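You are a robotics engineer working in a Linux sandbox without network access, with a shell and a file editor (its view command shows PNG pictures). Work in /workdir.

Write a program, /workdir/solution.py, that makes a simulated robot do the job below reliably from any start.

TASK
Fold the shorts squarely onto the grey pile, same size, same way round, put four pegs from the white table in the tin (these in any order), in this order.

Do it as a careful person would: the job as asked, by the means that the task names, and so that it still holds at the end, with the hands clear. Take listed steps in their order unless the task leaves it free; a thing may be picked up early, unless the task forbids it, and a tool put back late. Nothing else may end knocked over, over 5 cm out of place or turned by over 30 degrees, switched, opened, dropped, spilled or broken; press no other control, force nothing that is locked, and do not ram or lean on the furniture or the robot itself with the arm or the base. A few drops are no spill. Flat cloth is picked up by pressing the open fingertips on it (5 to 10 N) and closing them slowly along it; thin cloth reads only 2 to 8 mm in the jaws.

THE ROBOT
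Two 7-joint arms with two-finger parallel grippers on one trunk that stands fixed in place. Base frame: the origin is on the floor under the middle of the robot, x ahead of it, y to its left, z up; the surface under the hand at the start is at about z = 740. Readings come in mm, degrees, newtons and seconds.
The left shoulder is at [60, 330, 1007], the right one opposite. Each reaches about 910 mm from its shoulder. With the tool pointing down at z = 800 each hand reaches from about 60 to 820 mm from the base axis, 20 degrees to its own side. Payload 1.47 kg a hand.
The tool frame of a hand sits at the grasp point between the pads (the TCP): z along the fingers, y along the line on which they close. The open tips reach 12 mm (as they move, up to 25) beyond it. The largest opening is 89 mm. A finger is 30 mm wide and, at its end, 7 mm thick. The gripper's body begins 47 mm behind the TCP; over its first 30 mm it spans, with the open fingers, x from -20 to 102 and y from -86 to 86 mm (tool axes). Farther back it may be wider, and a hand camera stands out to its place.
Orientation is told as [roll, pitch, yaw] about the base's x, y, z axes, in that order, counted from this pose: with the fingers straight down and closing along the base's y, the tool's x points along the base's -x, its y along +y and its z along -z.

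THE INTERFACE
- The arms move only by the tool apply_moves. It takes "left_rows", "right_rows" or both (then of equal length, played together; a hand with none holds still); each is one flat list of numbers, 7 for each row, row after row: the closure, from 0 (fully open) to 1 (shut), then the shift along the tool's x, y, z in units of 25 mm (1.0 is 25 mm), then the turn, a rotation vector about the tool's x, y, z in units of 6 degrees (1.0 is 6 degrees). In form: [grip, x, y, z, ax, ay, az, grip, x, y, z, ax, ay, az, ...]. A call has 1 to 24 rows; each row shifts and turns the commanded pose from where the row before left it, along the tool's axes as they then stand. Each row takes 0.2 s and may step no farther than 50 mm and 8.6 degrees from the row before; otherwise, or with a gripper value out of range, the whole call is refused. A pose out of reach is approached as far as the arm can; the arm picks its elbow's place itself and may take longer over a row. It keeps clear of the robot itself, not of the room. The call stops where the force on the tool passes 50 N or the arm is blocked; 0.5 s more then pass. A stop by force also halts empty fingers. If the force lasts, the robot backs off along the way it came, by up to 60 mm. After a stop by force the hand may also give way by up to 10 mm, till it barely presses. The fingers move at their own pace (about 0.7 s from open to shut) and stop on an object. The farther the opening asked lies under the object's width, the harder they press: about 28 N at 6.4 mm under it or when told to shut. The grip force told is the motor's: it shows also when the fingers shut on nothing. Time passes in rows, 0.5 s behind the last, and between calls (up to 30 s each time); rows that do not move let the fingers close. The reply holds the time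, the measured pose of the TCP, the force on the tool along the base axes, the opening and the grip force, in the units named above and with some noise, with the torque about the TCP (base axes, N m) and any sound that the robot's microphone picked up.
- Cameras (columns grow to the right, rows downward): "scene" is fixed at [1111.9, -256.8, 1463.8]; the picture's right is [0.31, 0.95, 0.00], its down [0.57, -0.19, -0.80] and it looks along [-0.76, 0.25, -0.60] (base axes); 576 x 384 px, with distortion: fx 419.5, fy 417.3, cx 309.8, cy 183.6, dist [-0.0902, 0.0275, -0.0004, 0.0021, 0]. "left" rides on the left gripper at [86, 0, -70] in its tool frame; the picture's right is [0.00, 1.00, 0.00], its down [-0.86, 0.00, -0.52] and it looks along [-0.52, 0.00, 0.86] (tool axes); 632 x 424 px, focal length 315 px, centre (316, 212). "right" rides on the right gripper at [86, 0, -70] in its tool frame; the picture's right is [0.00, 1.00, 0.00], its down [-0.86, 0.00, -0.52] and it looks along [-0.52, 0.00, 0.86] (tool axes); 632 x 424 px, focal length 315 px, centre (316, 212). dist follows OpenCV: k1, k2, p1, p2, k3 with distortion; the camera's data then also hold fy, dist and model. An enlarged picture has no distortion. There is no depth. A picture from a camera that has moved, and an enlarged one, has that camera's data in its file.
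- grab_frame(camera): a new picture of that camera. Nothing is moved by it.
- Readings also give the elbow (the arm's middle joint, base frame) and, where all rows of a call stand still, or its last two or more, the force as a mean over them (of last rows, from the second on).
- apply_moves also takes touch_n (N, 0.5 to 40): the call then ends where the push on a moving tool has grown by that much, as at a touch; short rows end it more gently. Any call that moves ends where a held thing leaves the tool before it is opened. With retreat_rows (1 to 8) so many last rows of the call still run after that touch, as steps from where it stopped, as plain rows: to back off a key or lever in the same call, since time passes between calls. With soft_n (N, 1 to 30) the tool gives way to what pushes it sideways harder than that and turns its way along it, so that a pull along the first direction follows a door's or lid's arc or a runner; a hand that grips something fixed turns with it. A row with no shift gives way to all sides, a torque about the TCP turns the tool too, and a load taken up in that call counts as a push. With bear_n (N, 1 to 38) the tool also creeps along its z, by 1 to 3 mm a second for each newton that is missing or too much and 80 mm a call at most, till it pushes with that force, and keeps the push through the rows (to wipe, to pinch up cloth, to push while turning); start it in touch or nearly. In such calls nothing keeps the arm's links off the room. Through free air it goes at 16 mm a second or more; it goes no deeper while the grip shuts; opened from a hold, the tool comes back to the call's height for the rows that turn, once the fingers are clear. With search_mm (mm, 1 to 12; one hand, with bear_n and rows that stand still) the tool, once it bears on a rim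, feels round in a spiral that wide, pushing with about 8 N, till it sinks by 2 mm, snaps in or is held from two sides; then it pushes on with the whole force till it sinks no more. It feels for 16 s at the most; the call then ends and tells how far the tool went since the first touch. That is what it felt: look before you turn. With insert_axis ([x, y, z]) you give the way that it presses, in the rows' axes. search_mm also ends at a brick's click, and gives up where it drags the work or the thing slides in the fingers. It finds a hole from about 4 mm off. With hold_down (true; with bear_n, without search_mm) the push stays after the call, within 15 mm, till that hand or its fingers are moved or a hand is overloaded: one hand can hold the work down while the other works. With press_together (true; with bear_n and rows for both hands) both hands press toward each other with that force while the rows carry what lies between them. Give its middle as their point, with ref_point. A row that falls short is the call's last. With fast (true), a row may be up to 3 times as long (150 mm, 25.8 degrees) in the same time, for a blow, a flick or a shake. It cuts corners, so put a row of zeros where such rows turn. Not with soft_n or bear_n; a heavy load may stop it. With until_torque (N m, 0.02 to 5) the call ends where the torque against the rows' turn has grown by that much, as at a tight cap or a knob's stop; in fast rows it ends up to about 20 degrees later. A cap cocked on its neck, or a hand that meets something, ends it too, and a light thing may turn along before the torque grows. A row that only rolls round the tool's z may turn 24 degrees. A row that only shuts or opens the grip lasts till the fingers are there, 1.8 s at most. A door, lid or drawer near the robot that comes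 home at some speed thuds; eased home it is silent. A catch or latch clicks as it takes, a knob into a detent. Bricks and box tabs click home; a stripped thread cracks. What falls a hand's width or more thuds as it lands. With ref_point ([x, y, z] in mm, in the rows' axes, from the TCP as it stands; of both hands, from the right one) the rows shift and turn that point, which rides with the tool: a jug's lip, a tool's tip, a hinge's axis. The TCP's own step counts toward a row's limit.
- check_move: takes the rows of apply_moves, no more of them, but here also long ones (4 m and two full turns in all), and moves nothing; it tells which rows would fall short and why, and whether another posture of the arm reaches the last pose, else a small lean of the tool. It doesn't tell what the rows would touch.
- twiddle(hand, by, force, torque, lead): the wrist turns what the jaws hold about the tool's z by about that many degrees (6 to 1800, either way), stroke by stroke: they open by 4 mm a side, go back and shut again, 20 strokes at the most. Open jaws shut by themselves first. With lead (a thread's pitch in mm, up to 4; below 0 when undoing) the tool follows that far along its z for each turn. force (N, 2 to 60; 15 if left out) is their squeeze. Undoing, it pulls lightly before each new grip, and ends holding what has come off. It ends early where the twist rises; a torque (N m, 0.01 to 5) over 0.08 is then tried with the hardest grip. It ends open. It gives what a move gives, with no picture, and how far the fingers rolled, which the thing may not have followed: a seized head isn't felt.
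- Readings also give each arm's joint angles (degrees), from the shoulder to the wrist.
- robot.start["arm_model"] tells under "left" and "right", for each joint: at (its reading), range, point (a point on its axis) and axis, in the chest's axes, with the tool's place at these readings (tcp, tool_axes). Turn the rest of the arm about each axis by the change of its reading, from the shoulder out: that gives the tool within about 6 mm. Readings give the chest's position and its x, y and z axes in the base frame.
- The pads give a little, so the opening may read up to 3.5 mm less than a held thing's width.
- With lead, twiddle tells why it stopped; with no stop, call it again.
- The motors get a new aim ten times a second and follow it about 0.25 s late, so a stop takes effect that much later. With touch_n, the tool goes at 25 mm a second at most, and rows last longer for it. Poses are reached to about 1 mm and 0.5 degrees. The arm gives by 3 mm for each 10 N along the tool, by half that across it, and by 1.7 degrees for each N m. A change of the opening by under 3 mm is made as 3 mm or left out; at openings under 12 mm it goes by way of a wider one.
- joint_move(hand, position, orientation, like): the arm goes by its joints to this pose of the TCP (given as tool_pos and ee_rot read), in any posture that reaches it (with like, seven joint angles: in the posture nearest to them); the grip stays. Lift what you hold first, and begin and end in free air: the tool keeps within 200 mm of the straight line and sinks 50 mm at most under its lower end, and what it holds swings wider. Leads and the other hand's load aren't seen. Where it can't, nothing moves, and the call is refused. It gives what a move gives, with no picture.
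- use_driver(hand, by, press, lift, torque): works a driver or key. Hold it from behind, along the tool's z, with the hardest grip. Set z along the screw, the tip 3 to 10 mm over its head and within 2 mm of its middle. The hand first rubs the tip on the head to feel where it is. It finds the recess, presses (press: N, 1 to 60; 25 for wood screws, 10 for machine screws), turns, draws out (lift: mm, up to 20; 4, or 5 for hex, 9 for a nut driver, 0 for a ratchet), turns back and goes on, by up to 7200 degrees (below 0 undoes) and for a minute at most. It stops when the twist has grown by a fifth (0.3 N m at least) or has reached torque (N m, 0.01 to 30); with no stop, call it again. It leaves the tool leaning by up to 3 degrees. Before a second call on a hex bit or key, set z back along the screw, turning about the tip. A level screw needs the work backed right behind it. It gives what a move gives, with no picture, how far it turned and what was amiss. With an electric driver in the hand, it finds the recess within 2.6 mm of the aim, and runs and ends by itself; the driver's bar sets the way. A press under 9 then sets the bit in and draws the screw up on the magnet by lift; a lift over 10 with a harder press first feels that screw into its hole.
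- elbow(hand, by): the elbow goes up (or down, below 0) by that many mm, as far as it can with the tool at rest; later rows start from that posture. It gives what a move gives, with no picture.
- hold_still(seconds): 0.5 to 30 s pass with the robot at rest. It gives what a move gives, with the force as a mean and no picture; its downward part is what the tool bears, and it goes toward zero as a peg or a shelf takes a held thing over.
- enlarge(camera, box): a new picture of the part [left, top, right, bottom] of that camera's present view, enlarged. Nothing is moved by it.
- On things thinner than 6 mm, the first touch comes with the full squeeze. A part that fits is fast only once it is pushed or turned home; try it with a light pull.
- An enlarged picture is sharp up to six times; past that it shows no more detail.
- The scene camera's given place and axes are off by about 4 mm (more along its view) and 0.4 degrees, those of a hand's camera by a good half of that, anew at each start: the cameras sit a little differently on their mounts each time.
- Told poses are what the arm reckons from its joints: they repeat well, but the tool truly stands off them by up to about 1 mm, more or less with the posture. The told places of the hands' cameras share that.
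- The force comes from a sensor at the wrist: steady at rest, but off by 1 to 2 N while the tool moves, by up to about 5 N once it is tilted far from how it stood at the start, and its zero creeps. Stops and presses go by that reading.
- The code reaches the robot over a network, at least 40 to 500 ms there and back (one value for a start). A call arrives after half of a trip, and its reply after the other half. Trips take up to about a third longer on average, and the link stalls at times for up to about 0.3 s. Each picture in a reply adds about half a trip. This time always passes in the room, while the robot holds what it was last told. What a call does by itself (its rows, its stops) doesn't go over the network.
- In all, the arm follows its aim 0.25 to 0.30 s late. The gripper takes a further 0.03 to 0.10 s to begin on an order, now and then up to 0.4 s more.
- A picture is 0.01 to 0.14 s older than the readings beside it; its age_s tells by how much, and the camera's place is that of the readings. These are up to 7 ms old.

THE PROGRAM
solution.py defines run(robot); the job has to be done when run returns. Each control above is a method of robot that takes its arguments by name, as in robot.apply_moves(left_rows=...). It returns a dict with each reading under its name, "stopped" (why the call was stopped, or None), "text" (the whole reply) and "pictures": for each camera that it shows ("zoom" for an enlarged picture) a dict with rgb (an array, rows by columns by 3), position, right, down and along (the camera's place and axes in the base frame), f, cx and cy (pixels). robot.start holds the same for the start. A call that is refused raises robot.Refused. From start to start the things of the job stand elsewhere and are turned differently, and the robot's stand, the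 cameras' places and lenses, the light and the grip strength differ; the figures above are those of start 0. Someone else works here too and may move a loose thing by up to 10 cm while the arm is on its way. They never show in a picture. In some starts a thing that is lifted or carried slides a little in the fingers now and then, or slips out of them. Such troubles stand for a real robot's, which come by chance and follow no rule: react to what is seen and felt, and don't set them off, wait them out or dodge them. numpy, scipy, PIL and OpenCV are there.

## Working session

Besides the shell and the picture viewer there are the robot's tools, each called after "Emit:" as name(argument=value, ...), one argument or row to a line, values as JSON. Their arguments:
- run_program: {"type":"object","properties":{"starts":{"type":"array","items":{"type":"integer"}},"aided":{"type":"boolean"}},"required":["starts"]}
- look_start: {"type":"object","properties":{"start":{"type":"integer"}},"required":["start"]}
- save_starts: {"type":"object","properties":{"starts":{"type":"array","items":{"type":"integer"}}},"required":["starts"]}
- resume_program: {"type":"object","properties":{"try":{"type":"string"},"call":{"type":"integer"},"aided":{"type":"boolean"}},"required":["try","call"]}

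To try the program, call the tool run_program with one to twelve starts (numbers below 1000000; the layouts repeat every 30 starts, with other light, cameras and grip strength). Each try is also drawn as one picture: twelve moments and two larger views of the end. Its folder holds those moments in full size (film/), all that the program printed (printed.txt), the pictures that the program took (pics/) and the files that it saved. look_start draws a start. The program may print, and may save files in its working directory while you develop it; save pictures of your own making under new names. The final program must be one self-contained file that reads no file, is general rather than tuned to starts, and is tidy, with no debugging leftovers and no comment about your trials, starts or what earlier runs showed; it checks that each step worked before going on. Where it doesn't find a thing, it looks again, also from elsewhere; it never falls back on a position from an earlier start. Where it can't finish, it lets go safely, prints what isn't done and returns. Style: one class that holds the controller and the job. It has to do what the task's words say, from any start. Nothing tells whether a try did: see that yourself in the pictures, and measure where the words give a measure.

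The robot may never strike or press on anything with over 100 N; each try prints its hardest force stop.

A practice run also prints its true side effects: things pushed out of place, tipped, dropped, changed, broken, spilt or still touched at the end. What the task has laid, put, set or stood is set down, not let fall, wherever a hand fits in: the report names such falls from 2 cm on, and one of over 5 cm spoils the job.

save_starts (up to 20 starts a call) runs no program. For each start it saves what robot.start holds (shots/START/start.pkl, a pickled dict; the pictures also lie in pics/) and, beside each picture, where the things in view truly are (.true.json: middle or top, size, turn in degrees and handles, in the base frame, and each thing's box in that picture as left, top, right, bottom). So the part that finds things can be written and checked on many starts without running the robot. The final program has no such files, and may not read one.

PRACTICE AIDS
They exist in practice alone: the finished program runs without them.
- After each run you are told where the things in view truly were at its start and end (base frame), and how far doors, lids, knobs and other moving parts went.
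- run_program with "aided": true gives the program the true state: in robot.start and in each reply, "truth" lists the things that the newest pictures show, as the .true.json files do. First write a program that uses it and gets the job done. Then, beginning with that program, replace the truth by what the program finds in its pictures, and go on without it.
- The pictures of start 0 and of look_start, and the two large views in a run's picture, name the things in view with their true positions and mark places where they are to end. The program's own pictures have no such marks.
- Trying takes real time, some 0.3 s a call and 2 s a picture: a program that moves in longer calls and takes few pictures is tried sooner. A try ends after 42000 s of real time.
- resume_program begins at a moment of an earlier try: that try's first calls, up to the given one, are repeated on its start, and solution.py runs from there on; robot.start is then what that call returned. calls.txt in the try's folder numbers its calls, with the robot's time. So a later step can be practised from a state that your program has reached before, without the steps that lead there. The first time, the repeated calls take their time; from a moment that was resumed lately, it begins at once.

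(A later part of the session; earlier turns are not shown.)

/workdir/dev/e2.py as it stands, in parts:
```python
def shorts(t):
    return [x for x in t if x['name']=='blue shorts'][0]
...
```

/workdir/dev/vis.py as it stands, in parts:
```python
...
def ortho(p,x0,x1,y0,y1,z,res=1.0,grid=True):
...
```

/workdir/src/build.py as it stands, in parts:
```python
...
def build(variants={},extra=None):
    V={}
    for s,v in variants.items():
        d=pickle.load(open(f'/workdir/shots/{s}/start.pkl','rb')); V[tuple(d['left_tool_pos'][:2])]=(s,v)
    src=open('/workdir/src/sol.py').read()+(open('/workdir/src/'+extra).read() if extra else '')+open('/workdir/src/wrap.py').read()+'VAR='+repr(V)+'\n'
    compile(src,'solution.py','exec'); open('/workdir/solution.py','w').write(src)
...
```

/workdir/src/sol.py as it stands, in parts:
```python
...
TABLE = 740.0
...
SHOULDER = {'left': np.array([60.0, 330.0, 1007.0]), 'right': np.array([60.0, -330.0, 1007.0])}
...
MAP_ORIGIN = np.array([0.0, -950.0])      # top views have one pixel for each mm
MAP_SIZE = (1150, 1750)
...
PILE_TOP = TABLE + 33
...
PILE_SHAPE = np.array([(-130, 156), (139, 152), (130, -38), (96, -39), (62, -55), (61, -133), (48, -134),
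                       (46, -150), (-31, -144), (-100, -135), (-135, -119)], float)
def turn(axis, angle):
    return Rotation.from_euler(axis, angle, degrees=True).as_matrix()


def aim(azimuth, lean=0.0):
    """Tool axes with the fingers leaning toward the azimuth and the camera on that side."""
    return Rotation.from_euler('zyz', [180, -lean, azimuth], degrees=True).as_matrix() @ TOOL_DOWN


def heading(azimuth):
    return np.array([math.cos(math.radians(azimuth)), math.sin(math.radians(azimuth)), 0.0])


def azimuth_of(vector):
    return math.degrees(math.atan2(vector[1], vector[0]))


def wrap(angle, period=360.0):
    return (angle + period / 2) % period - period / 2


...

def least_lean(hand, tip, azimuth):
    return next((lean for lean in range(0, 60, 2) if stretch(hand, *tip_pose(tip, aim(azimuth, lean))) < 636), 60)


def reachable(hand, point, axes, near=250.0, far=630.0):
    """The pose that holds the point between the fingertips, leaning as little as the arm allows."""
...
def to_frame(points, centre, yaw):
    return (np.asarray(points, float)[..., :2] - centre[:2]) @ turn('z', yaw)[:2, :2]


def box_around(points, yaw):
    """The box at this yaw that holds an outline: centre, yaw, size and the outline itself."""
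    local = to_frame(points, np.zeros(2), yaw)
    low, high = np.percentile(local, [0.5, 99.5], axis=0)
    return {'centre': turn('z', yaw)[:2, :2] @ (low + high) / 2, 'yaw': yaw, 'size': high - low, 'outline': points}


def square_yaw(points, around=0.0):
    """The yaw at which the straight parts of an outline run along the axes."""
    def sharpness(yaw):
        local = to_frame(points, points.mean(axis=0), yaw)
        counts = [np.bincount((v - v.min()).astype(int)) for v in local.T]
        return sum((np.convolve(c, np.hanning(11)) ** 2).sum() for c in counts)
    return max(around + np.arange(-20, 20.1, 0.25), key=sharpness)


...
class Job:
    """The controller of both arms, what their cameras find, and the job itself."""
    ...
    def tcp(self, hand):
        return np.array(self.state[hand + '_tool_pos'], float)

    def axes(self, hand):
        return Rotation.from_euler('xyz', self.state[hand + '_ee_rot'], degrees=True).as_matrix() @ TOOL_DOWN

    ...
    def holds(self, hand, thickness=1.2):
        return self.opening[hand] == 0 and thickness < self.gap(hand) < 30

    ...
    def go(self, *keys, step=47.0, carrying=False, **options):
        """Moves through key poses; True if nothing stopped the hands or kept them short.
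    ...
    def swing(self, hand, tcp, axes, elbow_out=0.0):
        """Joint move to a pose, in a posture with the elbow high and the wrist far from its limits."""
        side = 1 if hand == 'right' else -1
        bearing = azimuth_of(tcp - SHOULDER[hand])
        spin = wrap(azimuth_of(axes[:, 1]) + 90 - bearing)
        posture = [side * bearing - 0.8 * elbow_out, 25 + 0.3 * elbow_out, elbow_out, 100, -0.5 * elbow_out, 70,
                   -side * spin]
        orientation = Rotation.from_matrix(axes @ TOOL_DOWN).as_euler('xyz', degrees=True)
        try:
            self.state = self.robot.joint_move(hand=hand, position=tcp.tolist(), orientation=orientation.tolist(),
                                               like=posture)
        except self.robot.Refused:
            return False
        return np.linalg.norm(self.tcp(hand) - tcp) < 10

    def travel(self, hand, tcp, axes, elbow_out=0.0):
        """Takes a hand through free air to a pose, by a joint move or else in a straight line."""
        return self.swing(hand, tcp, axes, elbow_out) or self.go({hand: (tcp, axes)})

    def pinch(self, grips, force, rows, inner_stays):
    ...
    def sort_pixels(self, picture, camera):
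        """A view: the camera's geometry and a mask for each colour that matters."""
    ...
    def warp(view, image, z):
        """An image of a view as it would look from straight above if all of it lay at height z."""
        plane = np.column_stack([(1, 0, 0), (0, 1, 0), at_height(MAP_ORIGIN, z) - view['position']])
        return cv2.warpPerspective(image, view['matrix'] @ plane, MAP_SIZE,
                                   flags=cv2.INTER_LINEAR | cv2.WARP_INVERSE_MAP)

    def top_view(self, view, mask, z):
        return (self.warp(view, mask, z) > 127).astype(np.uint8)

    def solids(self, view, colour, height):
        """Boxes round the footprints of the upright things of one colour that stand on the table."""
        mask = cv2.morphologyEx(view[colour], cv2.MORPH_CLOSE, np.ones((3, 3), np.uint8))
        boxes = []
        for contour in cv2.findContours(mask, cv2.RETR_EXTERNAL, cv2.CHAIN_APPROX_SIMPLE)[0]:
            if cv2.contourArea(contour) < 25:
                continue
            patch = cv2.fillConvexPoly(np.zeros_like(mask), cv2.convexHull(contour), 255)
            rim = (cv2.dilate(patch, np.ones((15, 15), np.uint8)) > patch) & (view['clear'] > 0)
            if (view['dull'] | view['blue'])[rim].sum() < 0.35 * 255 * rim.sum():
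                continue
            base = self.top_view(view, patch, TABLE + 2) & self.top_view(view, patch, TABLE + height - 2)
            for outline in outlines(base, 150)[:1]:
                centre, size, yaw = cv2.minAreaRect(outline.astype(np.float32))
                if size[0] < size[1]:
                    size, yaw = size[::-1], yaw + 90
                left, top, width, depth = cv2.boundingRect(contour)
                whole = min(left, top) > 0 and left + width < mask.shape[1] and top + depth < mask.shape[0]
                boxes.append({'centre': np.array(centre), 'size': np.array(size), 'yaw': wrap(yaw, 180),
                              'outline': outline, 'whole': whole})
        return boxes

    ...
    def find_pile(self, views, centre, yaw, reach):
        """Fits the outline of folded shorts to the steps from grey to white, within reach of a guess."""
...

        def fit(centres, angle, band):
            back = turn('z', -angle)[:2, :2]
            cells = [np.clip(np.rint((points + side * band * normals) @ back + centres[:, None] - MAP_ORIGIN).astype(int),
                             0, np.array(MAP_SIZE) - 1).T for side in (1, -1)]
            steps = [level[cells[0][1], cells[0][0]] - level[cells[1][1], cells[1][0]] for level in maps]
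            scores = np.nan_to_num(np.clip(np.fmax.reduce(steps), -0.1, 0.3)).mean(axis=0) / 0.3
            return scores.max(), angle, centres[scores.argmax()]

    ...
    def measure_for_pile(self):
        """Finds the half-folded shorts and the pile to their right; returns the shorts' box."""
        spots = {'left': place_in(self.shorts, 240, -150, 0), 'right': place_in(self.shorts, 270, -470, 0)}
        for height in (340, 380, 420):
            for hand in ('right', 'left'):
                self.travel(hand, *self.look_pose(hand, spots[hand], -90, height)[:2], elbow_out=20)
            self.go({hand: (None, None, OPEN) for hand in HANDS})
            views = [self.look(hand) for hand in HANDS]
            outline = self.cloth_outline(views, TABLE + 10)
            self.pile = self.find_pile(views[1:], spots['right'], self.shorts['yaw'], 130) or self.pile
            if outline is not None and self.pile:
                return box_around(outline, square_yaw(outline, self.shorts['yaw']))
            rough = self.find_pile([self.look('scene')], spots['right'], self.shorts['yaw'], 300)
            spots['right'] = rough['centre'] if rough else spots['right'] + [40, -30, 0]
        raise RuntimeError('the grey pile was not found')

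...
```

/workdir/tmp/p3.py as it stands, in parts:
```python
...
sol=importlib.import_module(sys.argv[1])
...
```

View /workdir/tmp/a.png

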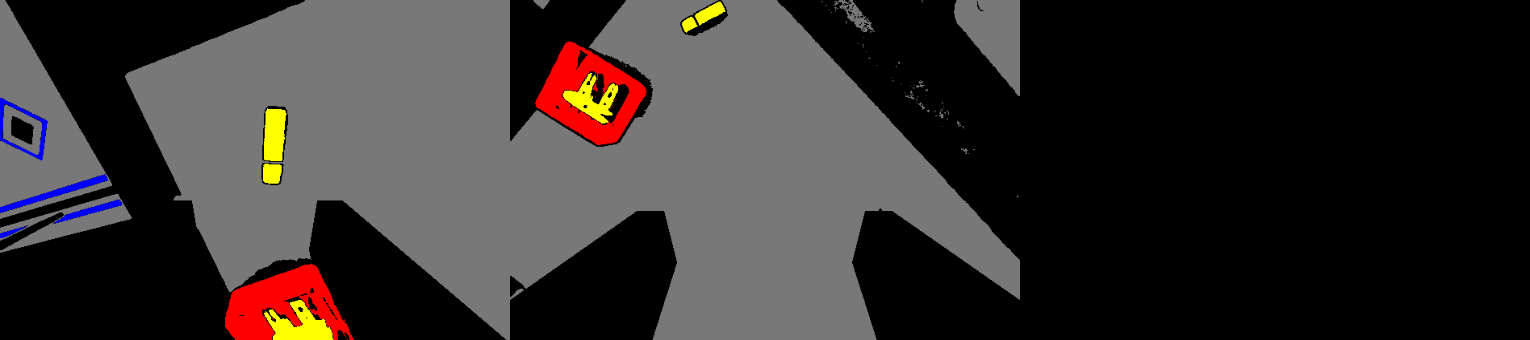

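```bash
cd /workdir; cp src/sol.py src/sol_v4.py; python - <<'E'
s=open('src/sol.py').read()
def rep(a,b,n=1):
    global s
    assert s.count(a)>=1,a
    s=s.replace(a,b) if n==0 else s.replace(a,b,n)

# yaw of the half from its ends only
rep('''def square_yaw(points, around=0.0):
    """The yaw at which the straight parts of an outline run along the axes."""
    def sharpness(yaw):
        local = to_frame(points, points.mean(axis=0), yaw)
        counts = [np.bincount((v - v.min()).astype(int)) for v in local.T]
        return sum((np.convolve(c, np.hanning(11)) ** 2).sum() for c in counts)
    return max(around + np.arange(-20, 20.1, 0.25), key=sharpness)
''','''def square_yaw(points, around):
    """The yaw that stands square to the two ends of an outline."""
    def sharpness(yaw):
        along = points @ heading(yaw)[:2]
        return (np.convolve(np.bincount((along - along.min()).astype(int)), np.hanning(11)) ** 2).sum()
    return max(around + np.arange(-15, 15.1, 0.25), key=sharpness)
''')
rep('''                return box_around(outline, square_yaw(outline, self.shorts['yaw']))''',
'''                return box_around(outline, (self.shorts['yaw'] + square_yaw(outline, self.shorts['yaw'])) / 2)''')
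rep('''def azimuth_of(vector):
    return math.degrees(math.atan2(vector[1], vector[0]))
''','''def azimuth_of(vector):
    return math.degrees(math.atan2(vector[1], vector[0]))
''')
rep('''def least_lean(hand''','''def bearing_and_spin(hand, tcp, axes):
    """The direction from the shoulder to a pose, and how far the camera's side is turned away from it."""
    bearing = azimuth_of(tcp - SHOULDER[hand])
    return bearing, wrap(azimuth_of(axes[:, 1]) + 90 - bearing)


def least_lean(hand''')
rep('''        bearing = azimuth_of(tcp - SHOULDER[hand])
        spin = wrap(azimuth_of(axes[:, 1]) + 90 - bearing)
        posture''','''        bearing, spin = bearing_and_spin(hand, tcp, axes)
        posture''')
rep('''    def travel(self, hand, tcp, axes, elbow_out=0.0):
        """Takes a hand through free air to a pose, by a joint move or else in a straight line."""
        return self.swing(hand, tcp, axes, elbow_out) or self.go({hand: (tcp, axes)})
''','''    def carry(self, hand, tcp, axes):
        """A straight move at an easy pace, so that a thing that slips out doesn't fly far."""
        poses = (self.tcp(hand), self.axes(hand)), (tcp, axes)
        ends = [[*pose[0] + 22 * pose[1][:, 2], sum(bearing_and_spin(hand, *pose))] for pose in poses]
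        between = [{hand: reachable(hand, key[:3], aim(key[3]))} for key in np.linspace(*ends, 5)[1:-1]]
        far = np.linalg.norm(tcp - self.tcp(hand)) > 100
        return self.go(*between * far, {hand: (tcp, axes)}, step=32, carrying=True)

    def travel(self, hand, tcp, axes, elbow_out=0.0):
        """Takes a hand through free air to a pose; an empty one goes by a joint move where it can."""
        return (self.holds(hand) and self.carry(hand, tcp, axes)
                or self.swing(hand, tcp, axes, elbow_out) or self.go({hand: (tcp, axes)}))
''')
rep('''np.linalg.norm(tcp - self.tcp(hand)) > 100
        return self.go(*between * far,''','''np.linalg.norm(tcp - self.tcp(hand)) > 100
        return self.go(*(between if far else []),''')
rep('''cv2.MORPH_CLOSE, np.ones((3, 3), np.uint8))''','''cv2.MORPH_CLOSE, np.ones((7, 7), np.uint8))''')

# pile: parallax of the side faces
rep('''        def fit(centres, angle, band):
            back = turn('z', -angle)[:2, :2]
            cells = [np.clip(np.rint((points + side * band * normals) @ back + centres[:, None] - MAP_ORIGIN).astype(int),
                             0, np.array(MAP_SIZE) - 1).T for side in (1, -1)]
            steps = [level[cells[0][1], cells[0][0]] - level[cells[1][1], cells[1][0]] for level in maps]
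''','''        def contrast(camera, level, centres, angle, band):
            """Sides that face the camera show down to the table, which shifts the step toward the camera."""
            sight = to_frame(camera, centres.mean(axis=0), angle) - points
            facing = (sight * normals).sum(axis=1, keepdims=True) > 0
            edge = points + facing * sight * (PILE_TOP - 4 - TABLE) / (camera[2] - TABLE)
            cells = [(edge + side * band * normals) @ turn('z', -angle)[:2, :2] + centres[:, None] for side in (1, -1)]
            x, y = np.clip(np.rint(cells - MAP_ORIGIN).astype(int), 0, np.array(MAP_SIZE) - 1).T
            return level[y[..., 0], x[..., 0]] - level[y[..., 1], x[..., 1]]

        def fit(centres, angle, band):
            steps = [contrast(view['position'], level, centres, angle, band) for view, level in zip(views, maps)]
''')
open('src/sol.py','w').write(s)
E
cat > tmp/q2.py <<'E'
import sys,glob,pickle,re,numpy as np,time
sys.path.insert(0,'/workdir/src')
from sol import *
class R: start={}
E1,E2=[],[]
for d in sorted(glob.glob('runs/01[78]*')):
    out=[]
    for nm,gap,cams,reach in (('measure_for_pile',89,['right'],130),('fold_onto_pile',9,['left','right'],110),('fold_onto_pile',9,['right'],110)):
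        j=Job(R); j.state={'left_finger_gap':gap,'right_finger_gap':gap}
        D=[pickle.load(open(glob.glob(f'{d}/{nm}_{c}*.pkl')[0],'rb')) for c in cams]
        P=max((t for t in D[0][1] if 'grey' in t['name']),key=lambda t:t['centre'][2]); c=np.array(P['centre'])
        t=time.time();p=j.find_pile([j.sort_pixels(x[0],k) for x,k in zip(D,cams)],c+[20,-15,0],0,reach)
        out+=[*to_frame(p['centre'],c,P['yaw']+90),p['yaw']-P['yaw']-90,p['score']*10]
    E1.append(out); print(d[5:].ljust(13),np.round(out,1),round(time.time()-t,1))
print(np.mean(E1,0).round(1),np.std(E1,0).round(1))
E
python tmp/q2.py; python tmp/p3.py sol 017 018 | tail -20
```

```text
017_start123  [ 2.  -0.   0.6  5.3 -0.6 -4.1  0.7  6.8  1.4 -3.9  0.6  6.2] 0.1
017_start14   [  4.   -0.1   0.6   4.5  -1.4 -12.   -5.9   4.1  -1.4 -12.   -5.9   4. ] 0.1
017_start2    [ 2.  -1.   0.3  5.1  0.2 -4.   0.3  6.6  1.2 -3.9 -0.3  5.9] 0.1
017_start20   [-4.2 -2.8 -0.8  6.2 -2.4 -6.9 -0.4  6.3 -2.3 -5.9 -0.4  6.4] 0.1
017_start22   [ 0.1  1.   0.3  5.4 -0.2 -3.  -0.3  6.7 -1.2 -2.9 -0.3  5.9] 0.1
017_start27   [ 2.2  2.9 -1.1  4.3  0.9 -1.1 -0.1  5.2  0.9 -1.1 -0.1  5.2] 0.1
017_start29   [ 0.   1.   0.2  5.4 -0.2 -5.  -1.   4.8 -0.2 -5.  -1.   4.8] 0.1
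017_start33   [ 3.  -0.1  0.   4.9  0.2 -4.   1.   7.8  1.2 -2.9  0.3  7.8] 0.1
017_start4    [ 5.1  1.8 -0.1  5.5  2.9 -4.1 -0.6  4.5  3.9 -3.1 -0.6  4.5] 0.1
017_start62   [ 1.1  5.   0.2  5.9  0.6  5.1 -0.1  6.  -0.7 -3.1 -0.3  5.5] 0.1
017_start92   [ 3.   0.9  0.3  4.6 -2.6 -5.2  1.2  5.1 -2.6 -5.2  1.2  4.8] 0.2
017_start93   [ 1.  -0.   0.3  5.7 -2.5 -5.3  1.3  7.1 -0.5 -5.1  0.6  6.9] 0.2
018_start14   [ 4.  -1.1  0.6  4.5  2.8 -7.1 -0.4  4.2 -3.2 -4.9  0.2  4.2] 0.2
018_start17   [-13.    2.2  -0.3   4.6  -8.9   3.2  -0.6   5.4  -7.1  -2.9   1.3   4.2] 0.2
018_start20   [-3.2 -2.8 -0.4  7.  -2.4 -6.9 -0.4  6.2 -2.4 -6.9 -0.4  6.3] 0.2
018_start21   [-2.8  3.2 -0.4  5.2 -2.   0.1 -0.4  5.1 -1.1 -0.9 -1.   3.8] 0.2
018_start22   [-0.9  2.  -0.3  6.3 -0.2 -4.  -0.3  6.6 -0.2 -3.  -0.3  5.6] 0.2
018_start23   [ 0.1  3.   0.6  5.5  0.2  5.   0.2  6.2 -1.1 -3.  -0.1  5.3] 0.2
018_start24   [ 3.   0.9  0.3  5.   1.2 -1.9  0.9  4.9 -2.8 -2.3  1.2  3.7] 0.1
018_start27   [ 2.1  3.   0.2  5.4  0.3 -3.   0.4  6.6  2.2 -1.8 -0.4  5.1] 0.1
018_start33   [ 2.   1.   0.6  5.7  0.5 -5.   1.7  7.8  1.4 -3.9  0.7  7.8] 0.1
018_start62   [ 1.1  5.   0.2  6.  -0.6  5.  -0.3  5.7 -0.5 -4.1 -1.1  4.6] 0.1
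018_start8    [ 2.   1.   0.1  6.1  2.  -5.   0.4  6.6  2.  -5.   0.7  6.5] 0.1
018_start92   [ 4.  -0.1  0.9  4.4 -1.6 -5.2  0.2  4.7 -1.6 -5.2  0.2  4.7] 0.1
[ 0.7  1.1  0.1  5.4 -0.6 -3.1 -0.1  5.9 -0.6 -4.1 -0.2  5.4] [3.7 2.  0.5 0.7 2.3 4.1 1.4 1.1 2.2 2.2 1.4 1.1]
018_start21/locate_tin_left_99.pkl ('FP', [418.0, 504.0], [68.0, 39.0], True)
018_start22/locate_tin_left_113.pkl ('FP', [545.0, 402.0], [31.0, 11.0], False)
018_start22/locate_tin_left_71.pkl ('FP', [405.0, 553.0], [36.0, 24.0], False)
018_start23/locate_tin_left_125.pkl ('FP', [359.0, 368.0], [51.0, 38.0], False)
018_start23/locate_tin_left_153.pkl ('FP', [505.0, 225.0], [35.0, 23.0], False)
018_start23/locate_tin_left_166.pkl ('FP', [524.0, 203.0], [32.0, 10.0], False)
018_start23/locate_tin_left_166.pkl ('FP', [489.0, 204.0], [33.0, 10.0], False)
018_start24/locate_tin_left_89.pkl ('FP', [614.0, 426.0], [46.0, 25.0], False)
018_start24/locate_tin_left_89.pkl ('FP', [579.0, 430.0], [66.0, 21.0], True)
018_start27/locate_tin_left_79.pkl ('FP', [536.0, 398.0], [38.0, 34.0], False)
018_start33/locate_tin_left_65.pkl ('FP', [525.0, 539.0], [33.0, 11.0], False)
018_start33/locate_tin_left_93.pkl ('FP', [681.0, 372.0], [38.0, 29.0], False)
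018_start62/locate_tin_left_102.pkl ('FP', [581.0, 304.0], [30.0, 12.0], False)
018_start62/locate_tin_left_81.pkl ('FP', [434.0, 433.0], [43.0, 9.0], False)
018_start62/locate_tin_left_81.pkl ('FP', [434.0, 463.0], [49.0, 10.0], False)
018_start8/locate_tin_left_108.pkl ('FP', [352.0, 473.0], [31.0, 9.0], False)
018_start8/locate_tin_left_132.pkl ('FP', [514.0, 286.0], [40.0, 31.0], False)
018_start8/locate_tin_left_92.pkl ('FP', [359.0, 436.0], [43.0, 12.0], False)
018_start92/locate_tin_left_81.pkl ('FP', [427.0, 454.0], [51.0, 12.0], False)
018_start92/locate_tin_left_95.pkl ('FP', [599.0, 302.0], [41.0, 24.0], False)
```

```bash
cd /workdir; python tmp/p3.py sol 017 018 | grep -v locate_tin; cat > tmp/q3.py <<'E'
import sys,glob,pickle,re,numpy as np,time,importlib
sys.path.insert(0,'/workdir/src')
S=importlib.import_module(sys.argv[1]); to_frame=S.to_frame
class R: start={}
rng=np.random.default_rng(0)
for nm,gap,cams,reach in (('measure_for_pile',89,['right'],130),('fold_onto_pile',9,['right'],110),('fold_onto_pile',9,['left','right'],110)):
  E=[]
  for d in sorted(glob.glob('runs/01[245678]*')+glob.glob('runs/019*')):
    if not all(glob.glob(f'{d}/{nm}_{c}*.pkl') for c in cams): continue
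    j=S.Job(R); j.state={'left_finger_gap':gap,'right_finger_gap':gap}
    D=[pickle.load(open(sorted(glob.glob(f'{d}/{nm}_{c}*.pkl'))[0],'rb')) for c in cams]
    if not D[0][1]: continue
    P=max((t for t in D[0][1] if 'grey' in t['name']),key=lambda t:t['centre'][2]); c=np.array(P['centre'])
    V=[j.sort_pixels(x[0],k) for x,k in zip(D,cams)]; es=[]
    for k in range(3):
        p=j.find_pile(V,c+rng.uniform(-30,30,3),rng.uniform(-2,2),reach)
        es.append([*to_frame(p['centre'],c,P['yaw']+90),p['yaw']-P['yaw']-90,p['score']*10] if p else [99,99,99,0])
    E+=es; es=np.array(es)
    if (np.abs(es[:,:3])>[7,9,2.2]).any(): print('  ',d[5:],np.round(es,1).tolist())
  print(nm,cams,len(E),np.mean(E,0).round(1),np.std(E,0).round(1))
E
python tmp/q3.py sol_v4; python tmp/q3.py sol
```

```text
504 pictures
Counter({'FP': 76, 'MISS': 22, 'TINFP': 12})
017_start20/scan_left_142.pkl ('MISS', [459.0, 492.0], [78.0, 214.0])
017_start20/scan_left_142.pkl ('MISS', [459.0, 530.0], [55.0, 197.0])
017_start20/scan_left_142.pkl ('TINFP', [454.0, 519.0], False)
017_start22/scan_left_142.pkl ('TINFP', [561.0, 554.0], False)
017_start2/pick_peg_left_102.pkl ('TINFP', [571.0, 466.0], False)
018_start14/scan_left_134.pkl ('MISS', [460.0, 475.0], [68.0, 217.0])
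018_start14/scan_left_134.pkl ('TINFP', [458.0, 461.0], False)
018_start20/scan_left_147.pkl ('MISS', [440.0, 509.0], [59.0, 218.0])
018_start20/scan_left_147.pkl ('MISS', [460.0, 532.0], [53.0, 197.0])
018_start20/scan_left_147.pkl ('MISS', [462.0, 493.0], [77.0, 213.0])
018_start20/scan_left_147.pkl ('TINFP', [458.0, 520.0], False)
018_start62/scan_left_115.pkl ('MISS', [563.0, 461.0], [93.0, 186.0])
018_start62/scan_left_115.pkl ('MISS', [581.0, 483.0], [86.0, 166.0])
018_start62/scan_left_115.pkl ('MISS', [586.0, 445.0], [112.0, 179.0])
018_start62/scan_left_115.pkl ('TINFP', [577.0, 466.0], True)
018_start8/scan_left_145.pkl ('MISS', [509.0, 475.0], [61.0, 220.0])
018_start8/scan_left_145.pkl ('TINFP', [511.0, 462.0], False)
018_start92/scan_left_115.pkl ('MISS', [581.0, 479.0], [84.0, 167.0])
018_start92/scan_left_115.pkl ('MISS', [585.0, 440.0], [111.0, 181.0])
018_start92/scan_left_115.pkl ('MISS', [564.0, 464.0], [88.0, 184.0])
018_start92/scan_left_115.pkl ('TINFP', [579.0, 460.0], True)
   014_start63 [[4.9, -2.3, 0.8, 4.0], [-11.2, 0.4, 1.3, 3.6], [3.9, -3.0, 0.3, 4.0]]
   015_start17 [[-12.6, 1.6, -0.4, 3.7], [-13.2, 2.0, -0.0, 3.8], [-13.3, 1.7, -0.6, 3.8]]
   015_start22 [[-11.6, 1.7, 0.7, 4.9], [-11.6, 1.7, 0.5, 4.8], [-11.4, 2.0, 0.3, 4.8]]
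   015_start29 [[0.9, -0.8, -0.1, 4.3], [-11.9, -0.3, 0.7, 3.9], [-11.7, -1.1, 0.4, 3.8]]
   016_start63 [[7.0, -2.1, 2.0, 4.1], [-11.2, 0.8, 1.2, 3.6], [6.9, -1.4, 2.0, 4.1]]
   017_start22 [[-12.8, 2.3, 0.5, 5.1], [-12.4, 2.5, -0.2, 5.0], [0.2, 1.8, -0.0, 5.3]]
   017_start29 [[-0.4, 0.9, -0.1, 5.3], [-12.9, 1.3, 0.2, 4.7], [-0.4, 0.1, 0.0, 5.4]]
   018_start17 [[-12.5, 2.2, -0.4, 4.5], [-12.5, 1.9, -0.2, 4.6], [-13.0, 1.9, -0.2, 4.6]]
measure_for_pile ['right'] 213 [0.5 0.6 0.2 5.2] [4.2 1.8 0.5 0.8]
   015_start14 [[-2.7, -8.1, -3.6, 4.3], [-0.2, -8.4, -4.2, 4.3], [-1.9, -7.8, -3.3, 4.3]]
   015_start20 [[-2.4, -8.4, -0.2, 6.4], [-1.9, -9.1, -0.1, 6.3], [-1.8, -8.4, -0.0, 6.4]]
   017_start14 [[0.7, -9.4, -3.4, 4.1], [-4.5, -7.7, -3.2, 4.2], [0.6, -9.4, -3.4, 4.1]]
   018_start17 [[-8.6, -4.3, 0.3, 4.1], [-8.4, -3.8, 0.1, 4.2], [-8.2, -4.6, -0.1, 4.1]]
   018_start92 [[-1.2, -7.6, 0.1, 4.8], [-1.2, -7.4, -0.1, 4.8], [1.0, -10.9, -1.7, 4.6]]
fold_onto_pile ['right'] 132 [-0.3 -5.9 -0.4  5.4] [2.2 2.  0.9 1.1]
   012_start13 [[4.3, 4.0, -5.2, 4.8], [2.7, 1.5, -4.4, 4.8], [4.3, 3.8, -4.8, 4.9]]
   012_start16 [[3.2, 5.9, -2.9, 5.8], [3.8, 6.2, -2.8, 5.7], [3.4, 5.8, -2.9, 5.8]]
   015_start0 [[-8.5, 6.6, 2.0, 5.3], [3.8, 3.4, -2.9, 4.8], [-8.5, 6.7, 2.0, 5.3]]
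   015_start14 [[-3.1, -7.3, -2.5, 5.1], [-3.1, -7.0, -2.8, 5.0], [-4.4, -7.9, -3.2, 5.0]]
   015_start17 [[-7.8, 2.9, 0.3, 5.0], [1.5, 0.5, -1.9, 4.7], [3.4, 0.5, -2.2, 4.9]]
   017_start14 [[-4.7, -8.0, -3.3, 4.3], [0.1, -9.4, -3.0, 4.3], [2.3, -8.9, -1.1, 4.3]]
   017_start92 [[-1.6, -8.2, 1.0, 5.0], [-2.0, -8.3, 0.6, 5.0], [-1.6, -9.7, 0.9, 4.9]]
   018_start17 [[-10.7, 0.9, -4.3, 4.6], [-11.1, 1.5, -4.1, 4.6], [-11.2, 1.2, -3.8, 4.6]]
   018_start21 [[-2.3, -1.4, -2.5, 4.7], [-3.2, -1.7, -3.3, 4.6], [-2.8, -1.0, -1.9, 4.8]]
fold_onto_pile ['left', 'right'] 132 [-0.4 -4.7 -0.4  5.9] [2.8 4.2 1.3 0.9]
   014_start63 [[4.9, -2.3, 0.8, 4.0], [-11.2, 0.4, 1.3, 3.6], [3.9, -3.0, 0.3, 4.0]]
   015_start17 [[-12.6, 1.6, -0.4, 3.7], [-13.2, 2.0, -0.0, 3.8], [-13.3, 1.7, -0.6, 3.8]]
   015_start22 [[-11.6, 1.7, 0.7, 4.9], [-11.6, 1.7, 0.5, 4.8], [-11.4, 2.0, 0.3, 4.8]]
   015_start29 [[0.9, -0.8, -0.1, 4.3], [-11.9, -0.3, 0.7, 3.9], [-11.7, -1.1, 0.4, 3.8]]
   016_start63 [[7.0, -2.1, 2.0, 4.1], [-11.2, 0.8, 1.2, 3.6], [6.9, -1.4, 2.0, 4.1]]
   017_start22 [[-12.8, 2.3, 0.5, 5.1], [-12.4, 2.5, -0.2, 5.0], [0.2, 1.8, -0.0, 5.3]]
   017_start29 [[-0.4, 0.9, -0.1, 5.3], [-12.9, 1.3, 0.2, 4.7], [-0.4, 0.1, 0.0, 5.4]]
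   018_start17 [[-12.5, 2.2, -0.4, 4.5], [-12.5, 1.9, -0.2, 4.6], [-13.0, 1.9, -0.2, 4.6]]
measure_for_pile ['right'] 213 [0.5 0.6 0.2 5.2] [4.2 1.8 0.5 0.8]
   012_start13 [[-2.7, -5.1, 0.0, 3.9], [2.3, -11.9, -3.8, 3.7], [-1.3, -4.6, -0.1, 3.8]]
   015_start14 [[-0.8, -10.2, -4.9, 4.1], [-1.3, -11.4, -5.4, 4.2], [-2.0, -8.8, -4.5, 4.1]]
   015_start17 [[-5.4, -5.7, 2.7, 4.3], [-6.7, -4.2, 1.5, 4.5], [1.3, -5.7, -0.8, 4.1]]
   017_start14 [[-2.3, -11.3, -5.8, 4.0], [-1.6, -11.8, -6.0, 4.0], [3.7, -6.5, 0.2, 3.9]]
   017_start92 [[1.3, -9.5, -0.7, 4.2], [-1.7, -5.3, 0.9, 4.6], [-1.3, -4.8, 1.0, 4.6]]
   018_start17 [[-6.5, -3.4, 1.5, 4.2], [-8.4, -2.8, 0.1, 4.2], [-7.2, -2.6, 1.1, 4.2]]
   018_start21 [[-8.1, -2.1, 2.1, 4.6], [-0.7, -0.4, -0.9, 3.8], [-0.9, -4.4, -0.1, 3.8]]
   018_start24 [[-5.5, -3.5, 3.1, 4.3], [-2.7, -2.5, 1.1, 3.7], [-4.5, -5.4, 0.6, 3.4]]
fold_onto_pile ['right'] 132 [-0.5 -4.3 -0.1  5.2] [2.3 2.1 1.3 1.1]
   012_start13 [[1.3, 4.0, -2.8, 5.2], [2.7, 3.5, -3.1, 5.3], [-0.7, 3.7, -1.4, 5.5]]
   012_start20 [[-2.3, -0.4, -2.7, 4.7], [-2.3, -6.4, -1.2, 5.2], [-2.3, -7.0, -0.1, 5.6]]
   015_start14 [[1.9, -6.5, 0.8, 4.9], [-3.0, -6.0, -2.2, 4.9], [-6.4, -6.8, -3.2, 4.8]]
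   017_start14 [[3.4, -6.3, 0.3, 4.0], [0.1, -8.4, -3.0, 4.0], [3.4, -7.0, -0.1, 3.9]]
   017_start92 [[-1.8, -5.2, 1.3, 5.1], [-2.0, -8.3, 0.6, 4.6], [-4.0, -4.9, 2.3, 5.2]]
   018_start17 [[-8.7, 2.9, -2.0, 5.2], [-10.1, 3.5, -1.0, 5.3], [-9.1, 3.2, -0.8, 5.3]]
fold_onto_pile ['left', 'right'] 132 [-0.3 -2.  -0.1  5.7] [2.4 4.1 1.  0.9]
```

```bash
cd /workdir; cat > tmp/q.py <<'E'
import sys,glob,pickle,re,numpy as np
sys.path.insert(0,'/workdir/src'); sys.path.insert(0,'/workdir/dev')
from sol import *
from vis import ortho
import cv2
ims=[]
class R: start={'left_finger_gap':9,'right_finger_gap':9}
for a in sys.argv[1:]:
    d,nm=a.split(':'); gap=9 if 'fold' in nm else 89
    pic,T,_=pickle.load(open(sorted(glob.glob(f'runs/{d}/{nm}*.pkl'))[0],'rb'))
    P=max((t for t in T if 'grey' in t['name']),key=lambda t:t['centre'][2]); c=np.array(P['centre'])
    j=Job(R); j.state={'left_finger_gap':gap,'right_finger_gap':gap}
    v=j.sort_pixels(pic,'right')
    p=j.find_pile([v],c+[20,-15,0],0,60)
    im=ortho(pic,c[0]-190,c[0]+190,c[1]-200,c[1]+200,769,0.8)
    if p:
        pts=PILE_SHAPE@turn('z',p['yaw'])[:2,:2].T+p['centre']
        px=(np.array([c[1]+200-pts[:,1],c[0]+190-pts[:,0]]).T/0.8).astype(np.int32)
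        cv2.polylines(im,[px],True,(0,0,255),1)
        print(a,(p['centre']-c[:2]).round(),round(p['yaw']-P['yaw']-90,1),round(p['score'],2),v['position'].round()-c)
    ims.append(im)
while len(ims)%3: ims.append(im*0)
cv2.imwrite('tmp/a.png',np.vstack([np.hstack(ims[i:i+3]) for i in range(0,len(ims),3)]))
E
python tmp/q.py 018_start17:measure_for_pile_right 015_start22:measure_for_pile_right 016_start63:measure_for_pile_right 017_start14:fold_onto_pile_right 018_start17:fold_onto_pile_right 018_start21:fold_onto_pile_right
```

```text
018_start17:measure_for_pile_right [-13.   2.] -0.3 0.46 [ 19. -17. 434.]
015_start22:measure_for_pile_right [-12.   1.] 0.4 0.49 [-13. -18. 435.]
016_start63:measure_for_pile_right [ 4. -4.] 0.1 0.41 [ 20. -24. 433.]
017_start14:fold_onto_pile_right [ -1. -12.] -5.9 0.4 [  41. -182.  374.]
018_start17:fold_onto_pile_right [-7. -3.] 1.3 0.42 [  70. -126.  418.]
018_start21:fold_onto_pile_right [-1. -1.] -1.0 0.38 [  28. -177.  375.]
```

View /workdir/tmp/a.png

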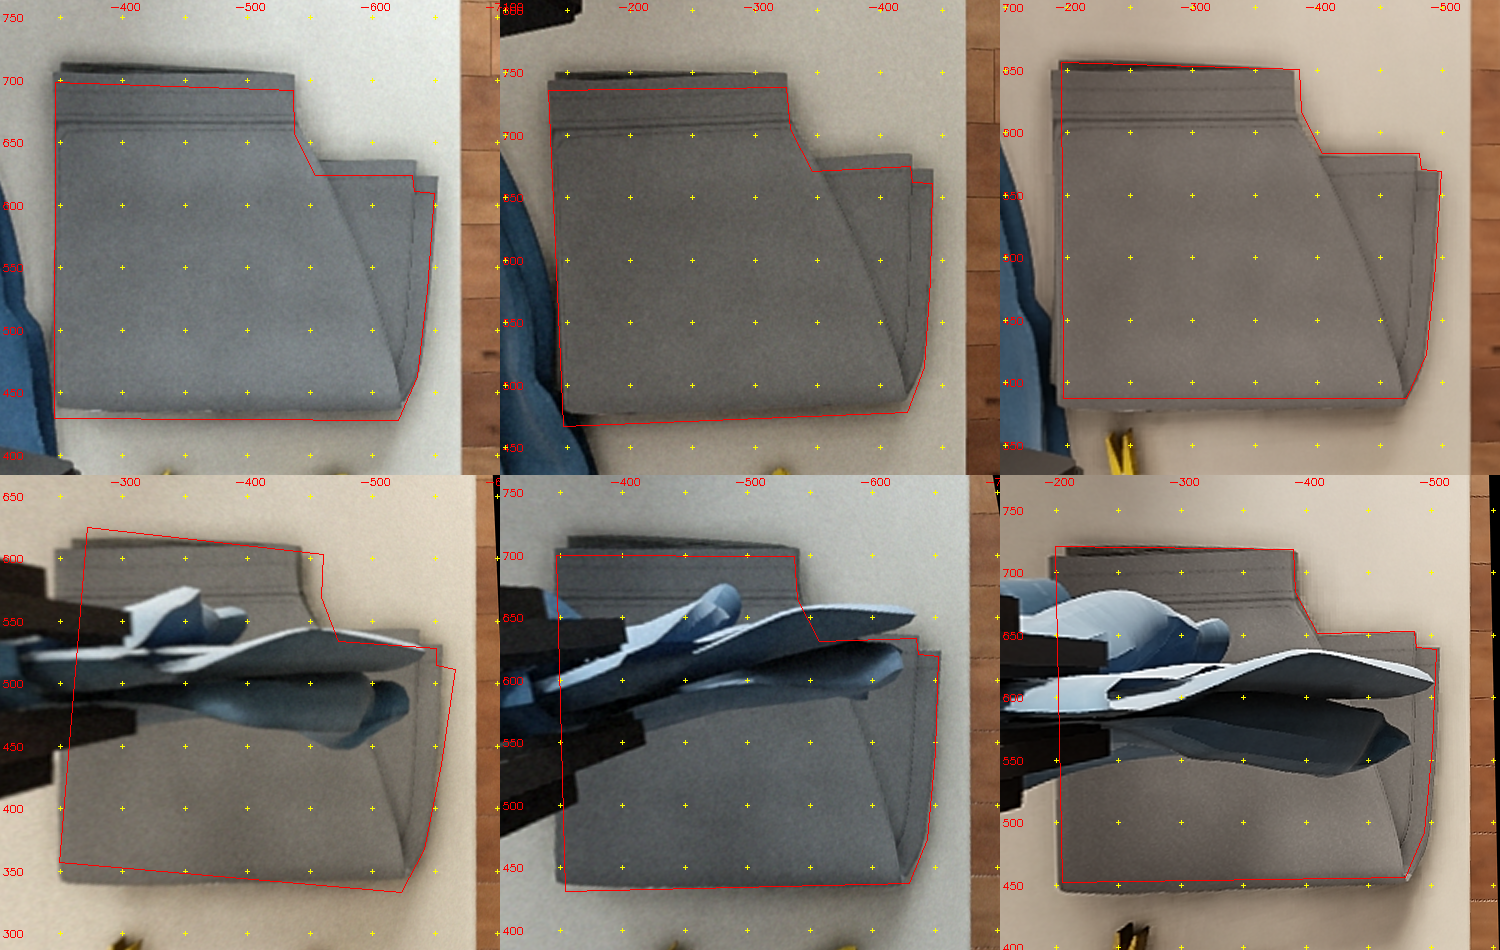

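```bash
cd /workdir; cat > tmp/q4.py <<'E'
import sys,glob,pickle,re,numpy as np
sys.path.insert(0,'/workdir/src'); sys.path.insert(0,'/workdir/dev')
from sol import *
import cv2
ims=[]
class R: start={'left_finger_gap':9,'right_finger_gap':9}
for a in sys.argv[1:]:
    d,nm=a.split(':'); gap=9 if 'fold' in nm else 89
    pic,T,_=pickle.load(open(sorted(glob.glob(f'runs/{d}/{nm}*.pkl'))[0],'rb'))
    P=max((t for t in T if 'grey' in t['name']),key=lambda t:t['centre'][2]); c=np.array(P['centre'])
    j=Job(R); j.state={'left_finger_gap':gap,'right_finger_gap':gap}
    v=j.sort_pixels(pic,'right')
    level=cv2.blur(j.warp(v,v['level'],769),(3,3)); plain=cv2.erode(j.top_view(v,v['plain'],769),np.ones((3,3),np.uint8))
    im=np.repeat(np.clip((level+1.5)*140,0,255).astype(np.uint8)[...,None],3,2); im[plain==0]=(0,0,255)
    x,y=(c[:2]-MAP_ORIGIN).astype(int)
    ims.append(np.ascontiguousarray(im[y-200:y+200,x-190:x+190].transpose(1,0,2)[::-1,::-1]))
    print(a,np.round(level[y+60,x-170:x-110:4],2),np.round(level[y+60,x+110:x+170:4],2))
while len(ims)%3: ims.append(ims[0]*0)
cv2.imwrite('tmp/a.png',np.vstack([np.hstack(ims[i:i+3]) for i in range(0,len(ims),3)]))
E
python tmp/q4.py 018_start17:measure_for_pile_right 015_start22:measure_for_pile_right 016_start63:measure_for_pile_right 017_start14:fold_onto_pile_right 018_start17:fold_onto_pile_right 018_start21:fold_onto_pile_right
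```

```text
018_start17:measure_for_pile_right [-0.32 -0.31 -0.32 -0.37 -0.43 -0.51 -0.62 -0.69 -0.85 -0.8  -0.72 -0.65
 -0.6  -0.59 -0.6 ] [-0.7  -0.74 -0.73 -0.7  -0.69 -0.76 -1.24 -0.66 -0.34 -0.25 -0.21 -0.17
 -0.16 -0.16 -0.16]
015_start22:measure_for_pile_right [-0.23 -0.24 -0.27 -0.32 -0.39 -0.48 -0.67 -0.76 -0.78 -0.75 -0.72 -0.66
 -0.62 -0.61 -0.6 ] [-0.74 -0.76 -0.71 -0.73 -0.75 -1.13 -0.51 -0.26 -0.18 -0.14 -0.11 -0.1
 -0.1  -0.11 -0.1 ]
016_start63:measure_for_pile_right [-0.22 -0.24 -0.25 -0.28 -0.32 -0.41 -0.53 -0.61 -0.68 -0.69 -0.66 -0.65
 -0.6  -0.6  -0.59] [-0.67 -0.68 -0.72 -0.68 -0.67 -0.66 -0.94 -1.13 -0.44 -0.28 -0.21 -0.16
 -0.14 -0.13 -0.13]
017_start14:fold_onto_pile_right [-0.22 -0.21 -0.22 -0.25 -0.27 -0.3  -0.35 -0.4  -0.59 -0.76 -0.71 -0.71
 -0.69 -0.67 -0.67] [-0.65 -0.68 -0.69 -0.64 -0.64 -0.64 -0.99 -0.81 -0.32 -0.24 -0.17 -0.13
 -0.11 -0.11 -0.1 ]
018_start17:fold_onto_pile_right [-0.4  -0.4  -0.41 -0.42 -0.47 -0.53 -0.59 -0.62 -0.97 -0.97 -0.94 -0.9
 -0.87 -0.85 -0.84] [-0.82 -0.84 -0.83 -0.79 -0.8  -0.89 -1.37 -1.12 -0.52 -0.37 -0.3  -0.26
 -0.23 -0.21 -0.22]
018_start21:fold_onto_pile_right [-0.45 -0.47 -0.5  -0.53 -0.6  -0.7  -0.8  -1.05 -1.07 -1.04 -0.99 -0.95
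 -0.92 -0.91 -0.89] [-0.79 -0.8  -0.77 -0.77 -0.86 -1.21 -0.6  -0.36 -0.3  -0.25 -0.22 -0.22
 -0.22 -0.22 -0.22]
```

View /workdir/tmp/a.png

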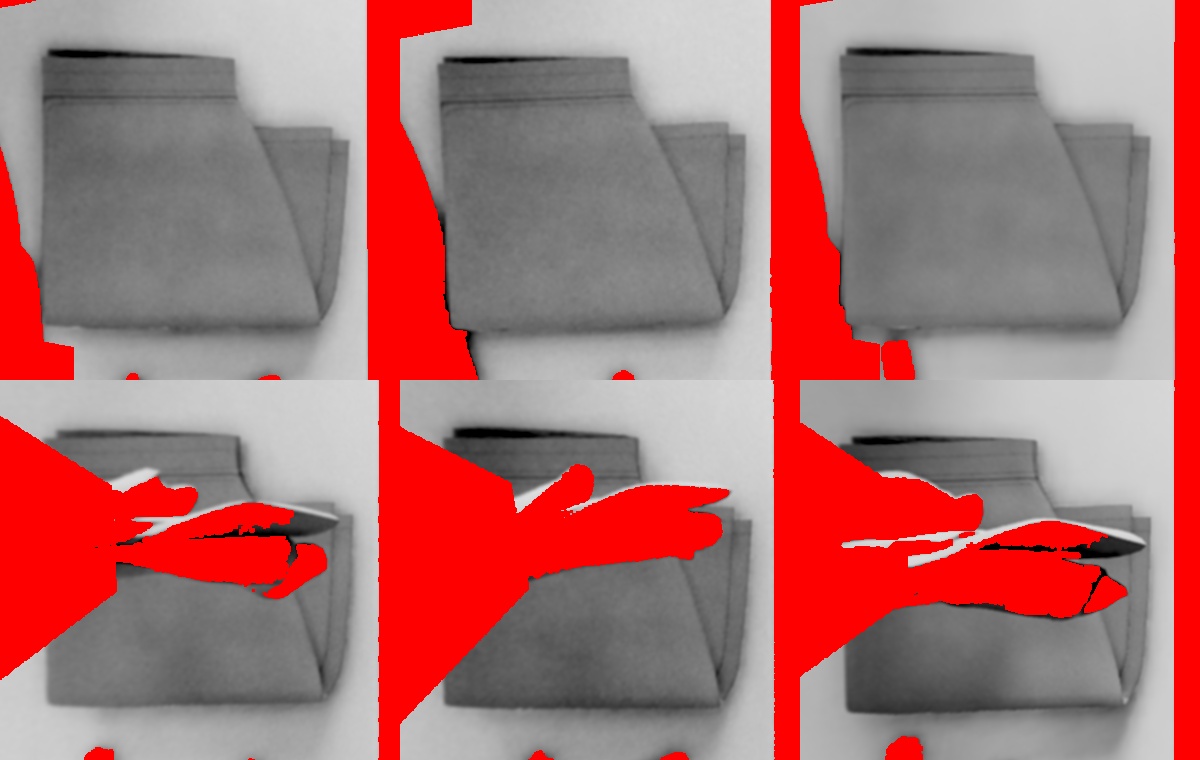

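```bash
cd /workdir; cat > tmp/q5.py <<'E'
import sys,glob,pickle,re,numpy as np
sys.path.insert(0,'/workdir/src'); sys.path.insert(0,'/workdir/dev')
from sol import *
import cv2
class R: start={'left_finger_gap':89,'right_finger_gap':89}
acc=[]
for f in sorted(glob.glob('runs/01[245678]*/measure_for_pile_right*.pkl')):
    pic,T,_=pickle.load(open(f,'rb'))
    if not T: continue
    P=max((t for t in T if 'grey' in t['name']),key=lambda t:t['centre'][2]); c=np.array(P['centre'])
    j=Job(R); v=j.sort_pixels(pic,'right')
    level=j.warp(v,v['level'],769); plain=j.top_view(v,v['plain'],769); level=np.where(plain,level,np.nan).astype(np.float32)
    g=np.mgrid[200:-200:-0.5,200:-200:-0.5].transpose(1,2,0)
    w=(g@turn('z',P['yaw']+90)[:2,:2].T+c[:2]-MAP_ORIGIN).astype(np.float32)
    m=cv2.remap(level,w[...,0],w[...,1],cv2.INTER_LINEAR); acc.append(m-np.nanmedian(m[300:500,300:500]))
m=np.nanmean(acc,0); print(len(acc))
gr=np.hypot(*np.gradient(cv2.GaussianBlur(np.nan_to_num(m),(0,0),2)))
out=[]
for im in (np.clip((m+0.6)*200,0,255),np.clip(gr*6000,0,255)):
    im=np.repeat(np.nan_to_num(im).astype(np.uint8)[...,None],3,2)
    cv2.polylines(im,[((200-PILE_SHAPE[:,::-1])*2).astype(np.int32)],True,(0,0,255),1)
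    for a in range(-200,200,20):
        for b in range(-200,200,20): cv2.circle(im,((200-b)*2,(200-a)*2),1,(0,255,255) if a%100 or b%100 else (0,255,0),-1)
    out.append(im)
cv2.imwrite('tmp/a.png',np.hstack(out))
E
python tmp/q5.py 2>&1 | tail -1
```

```text
83
```

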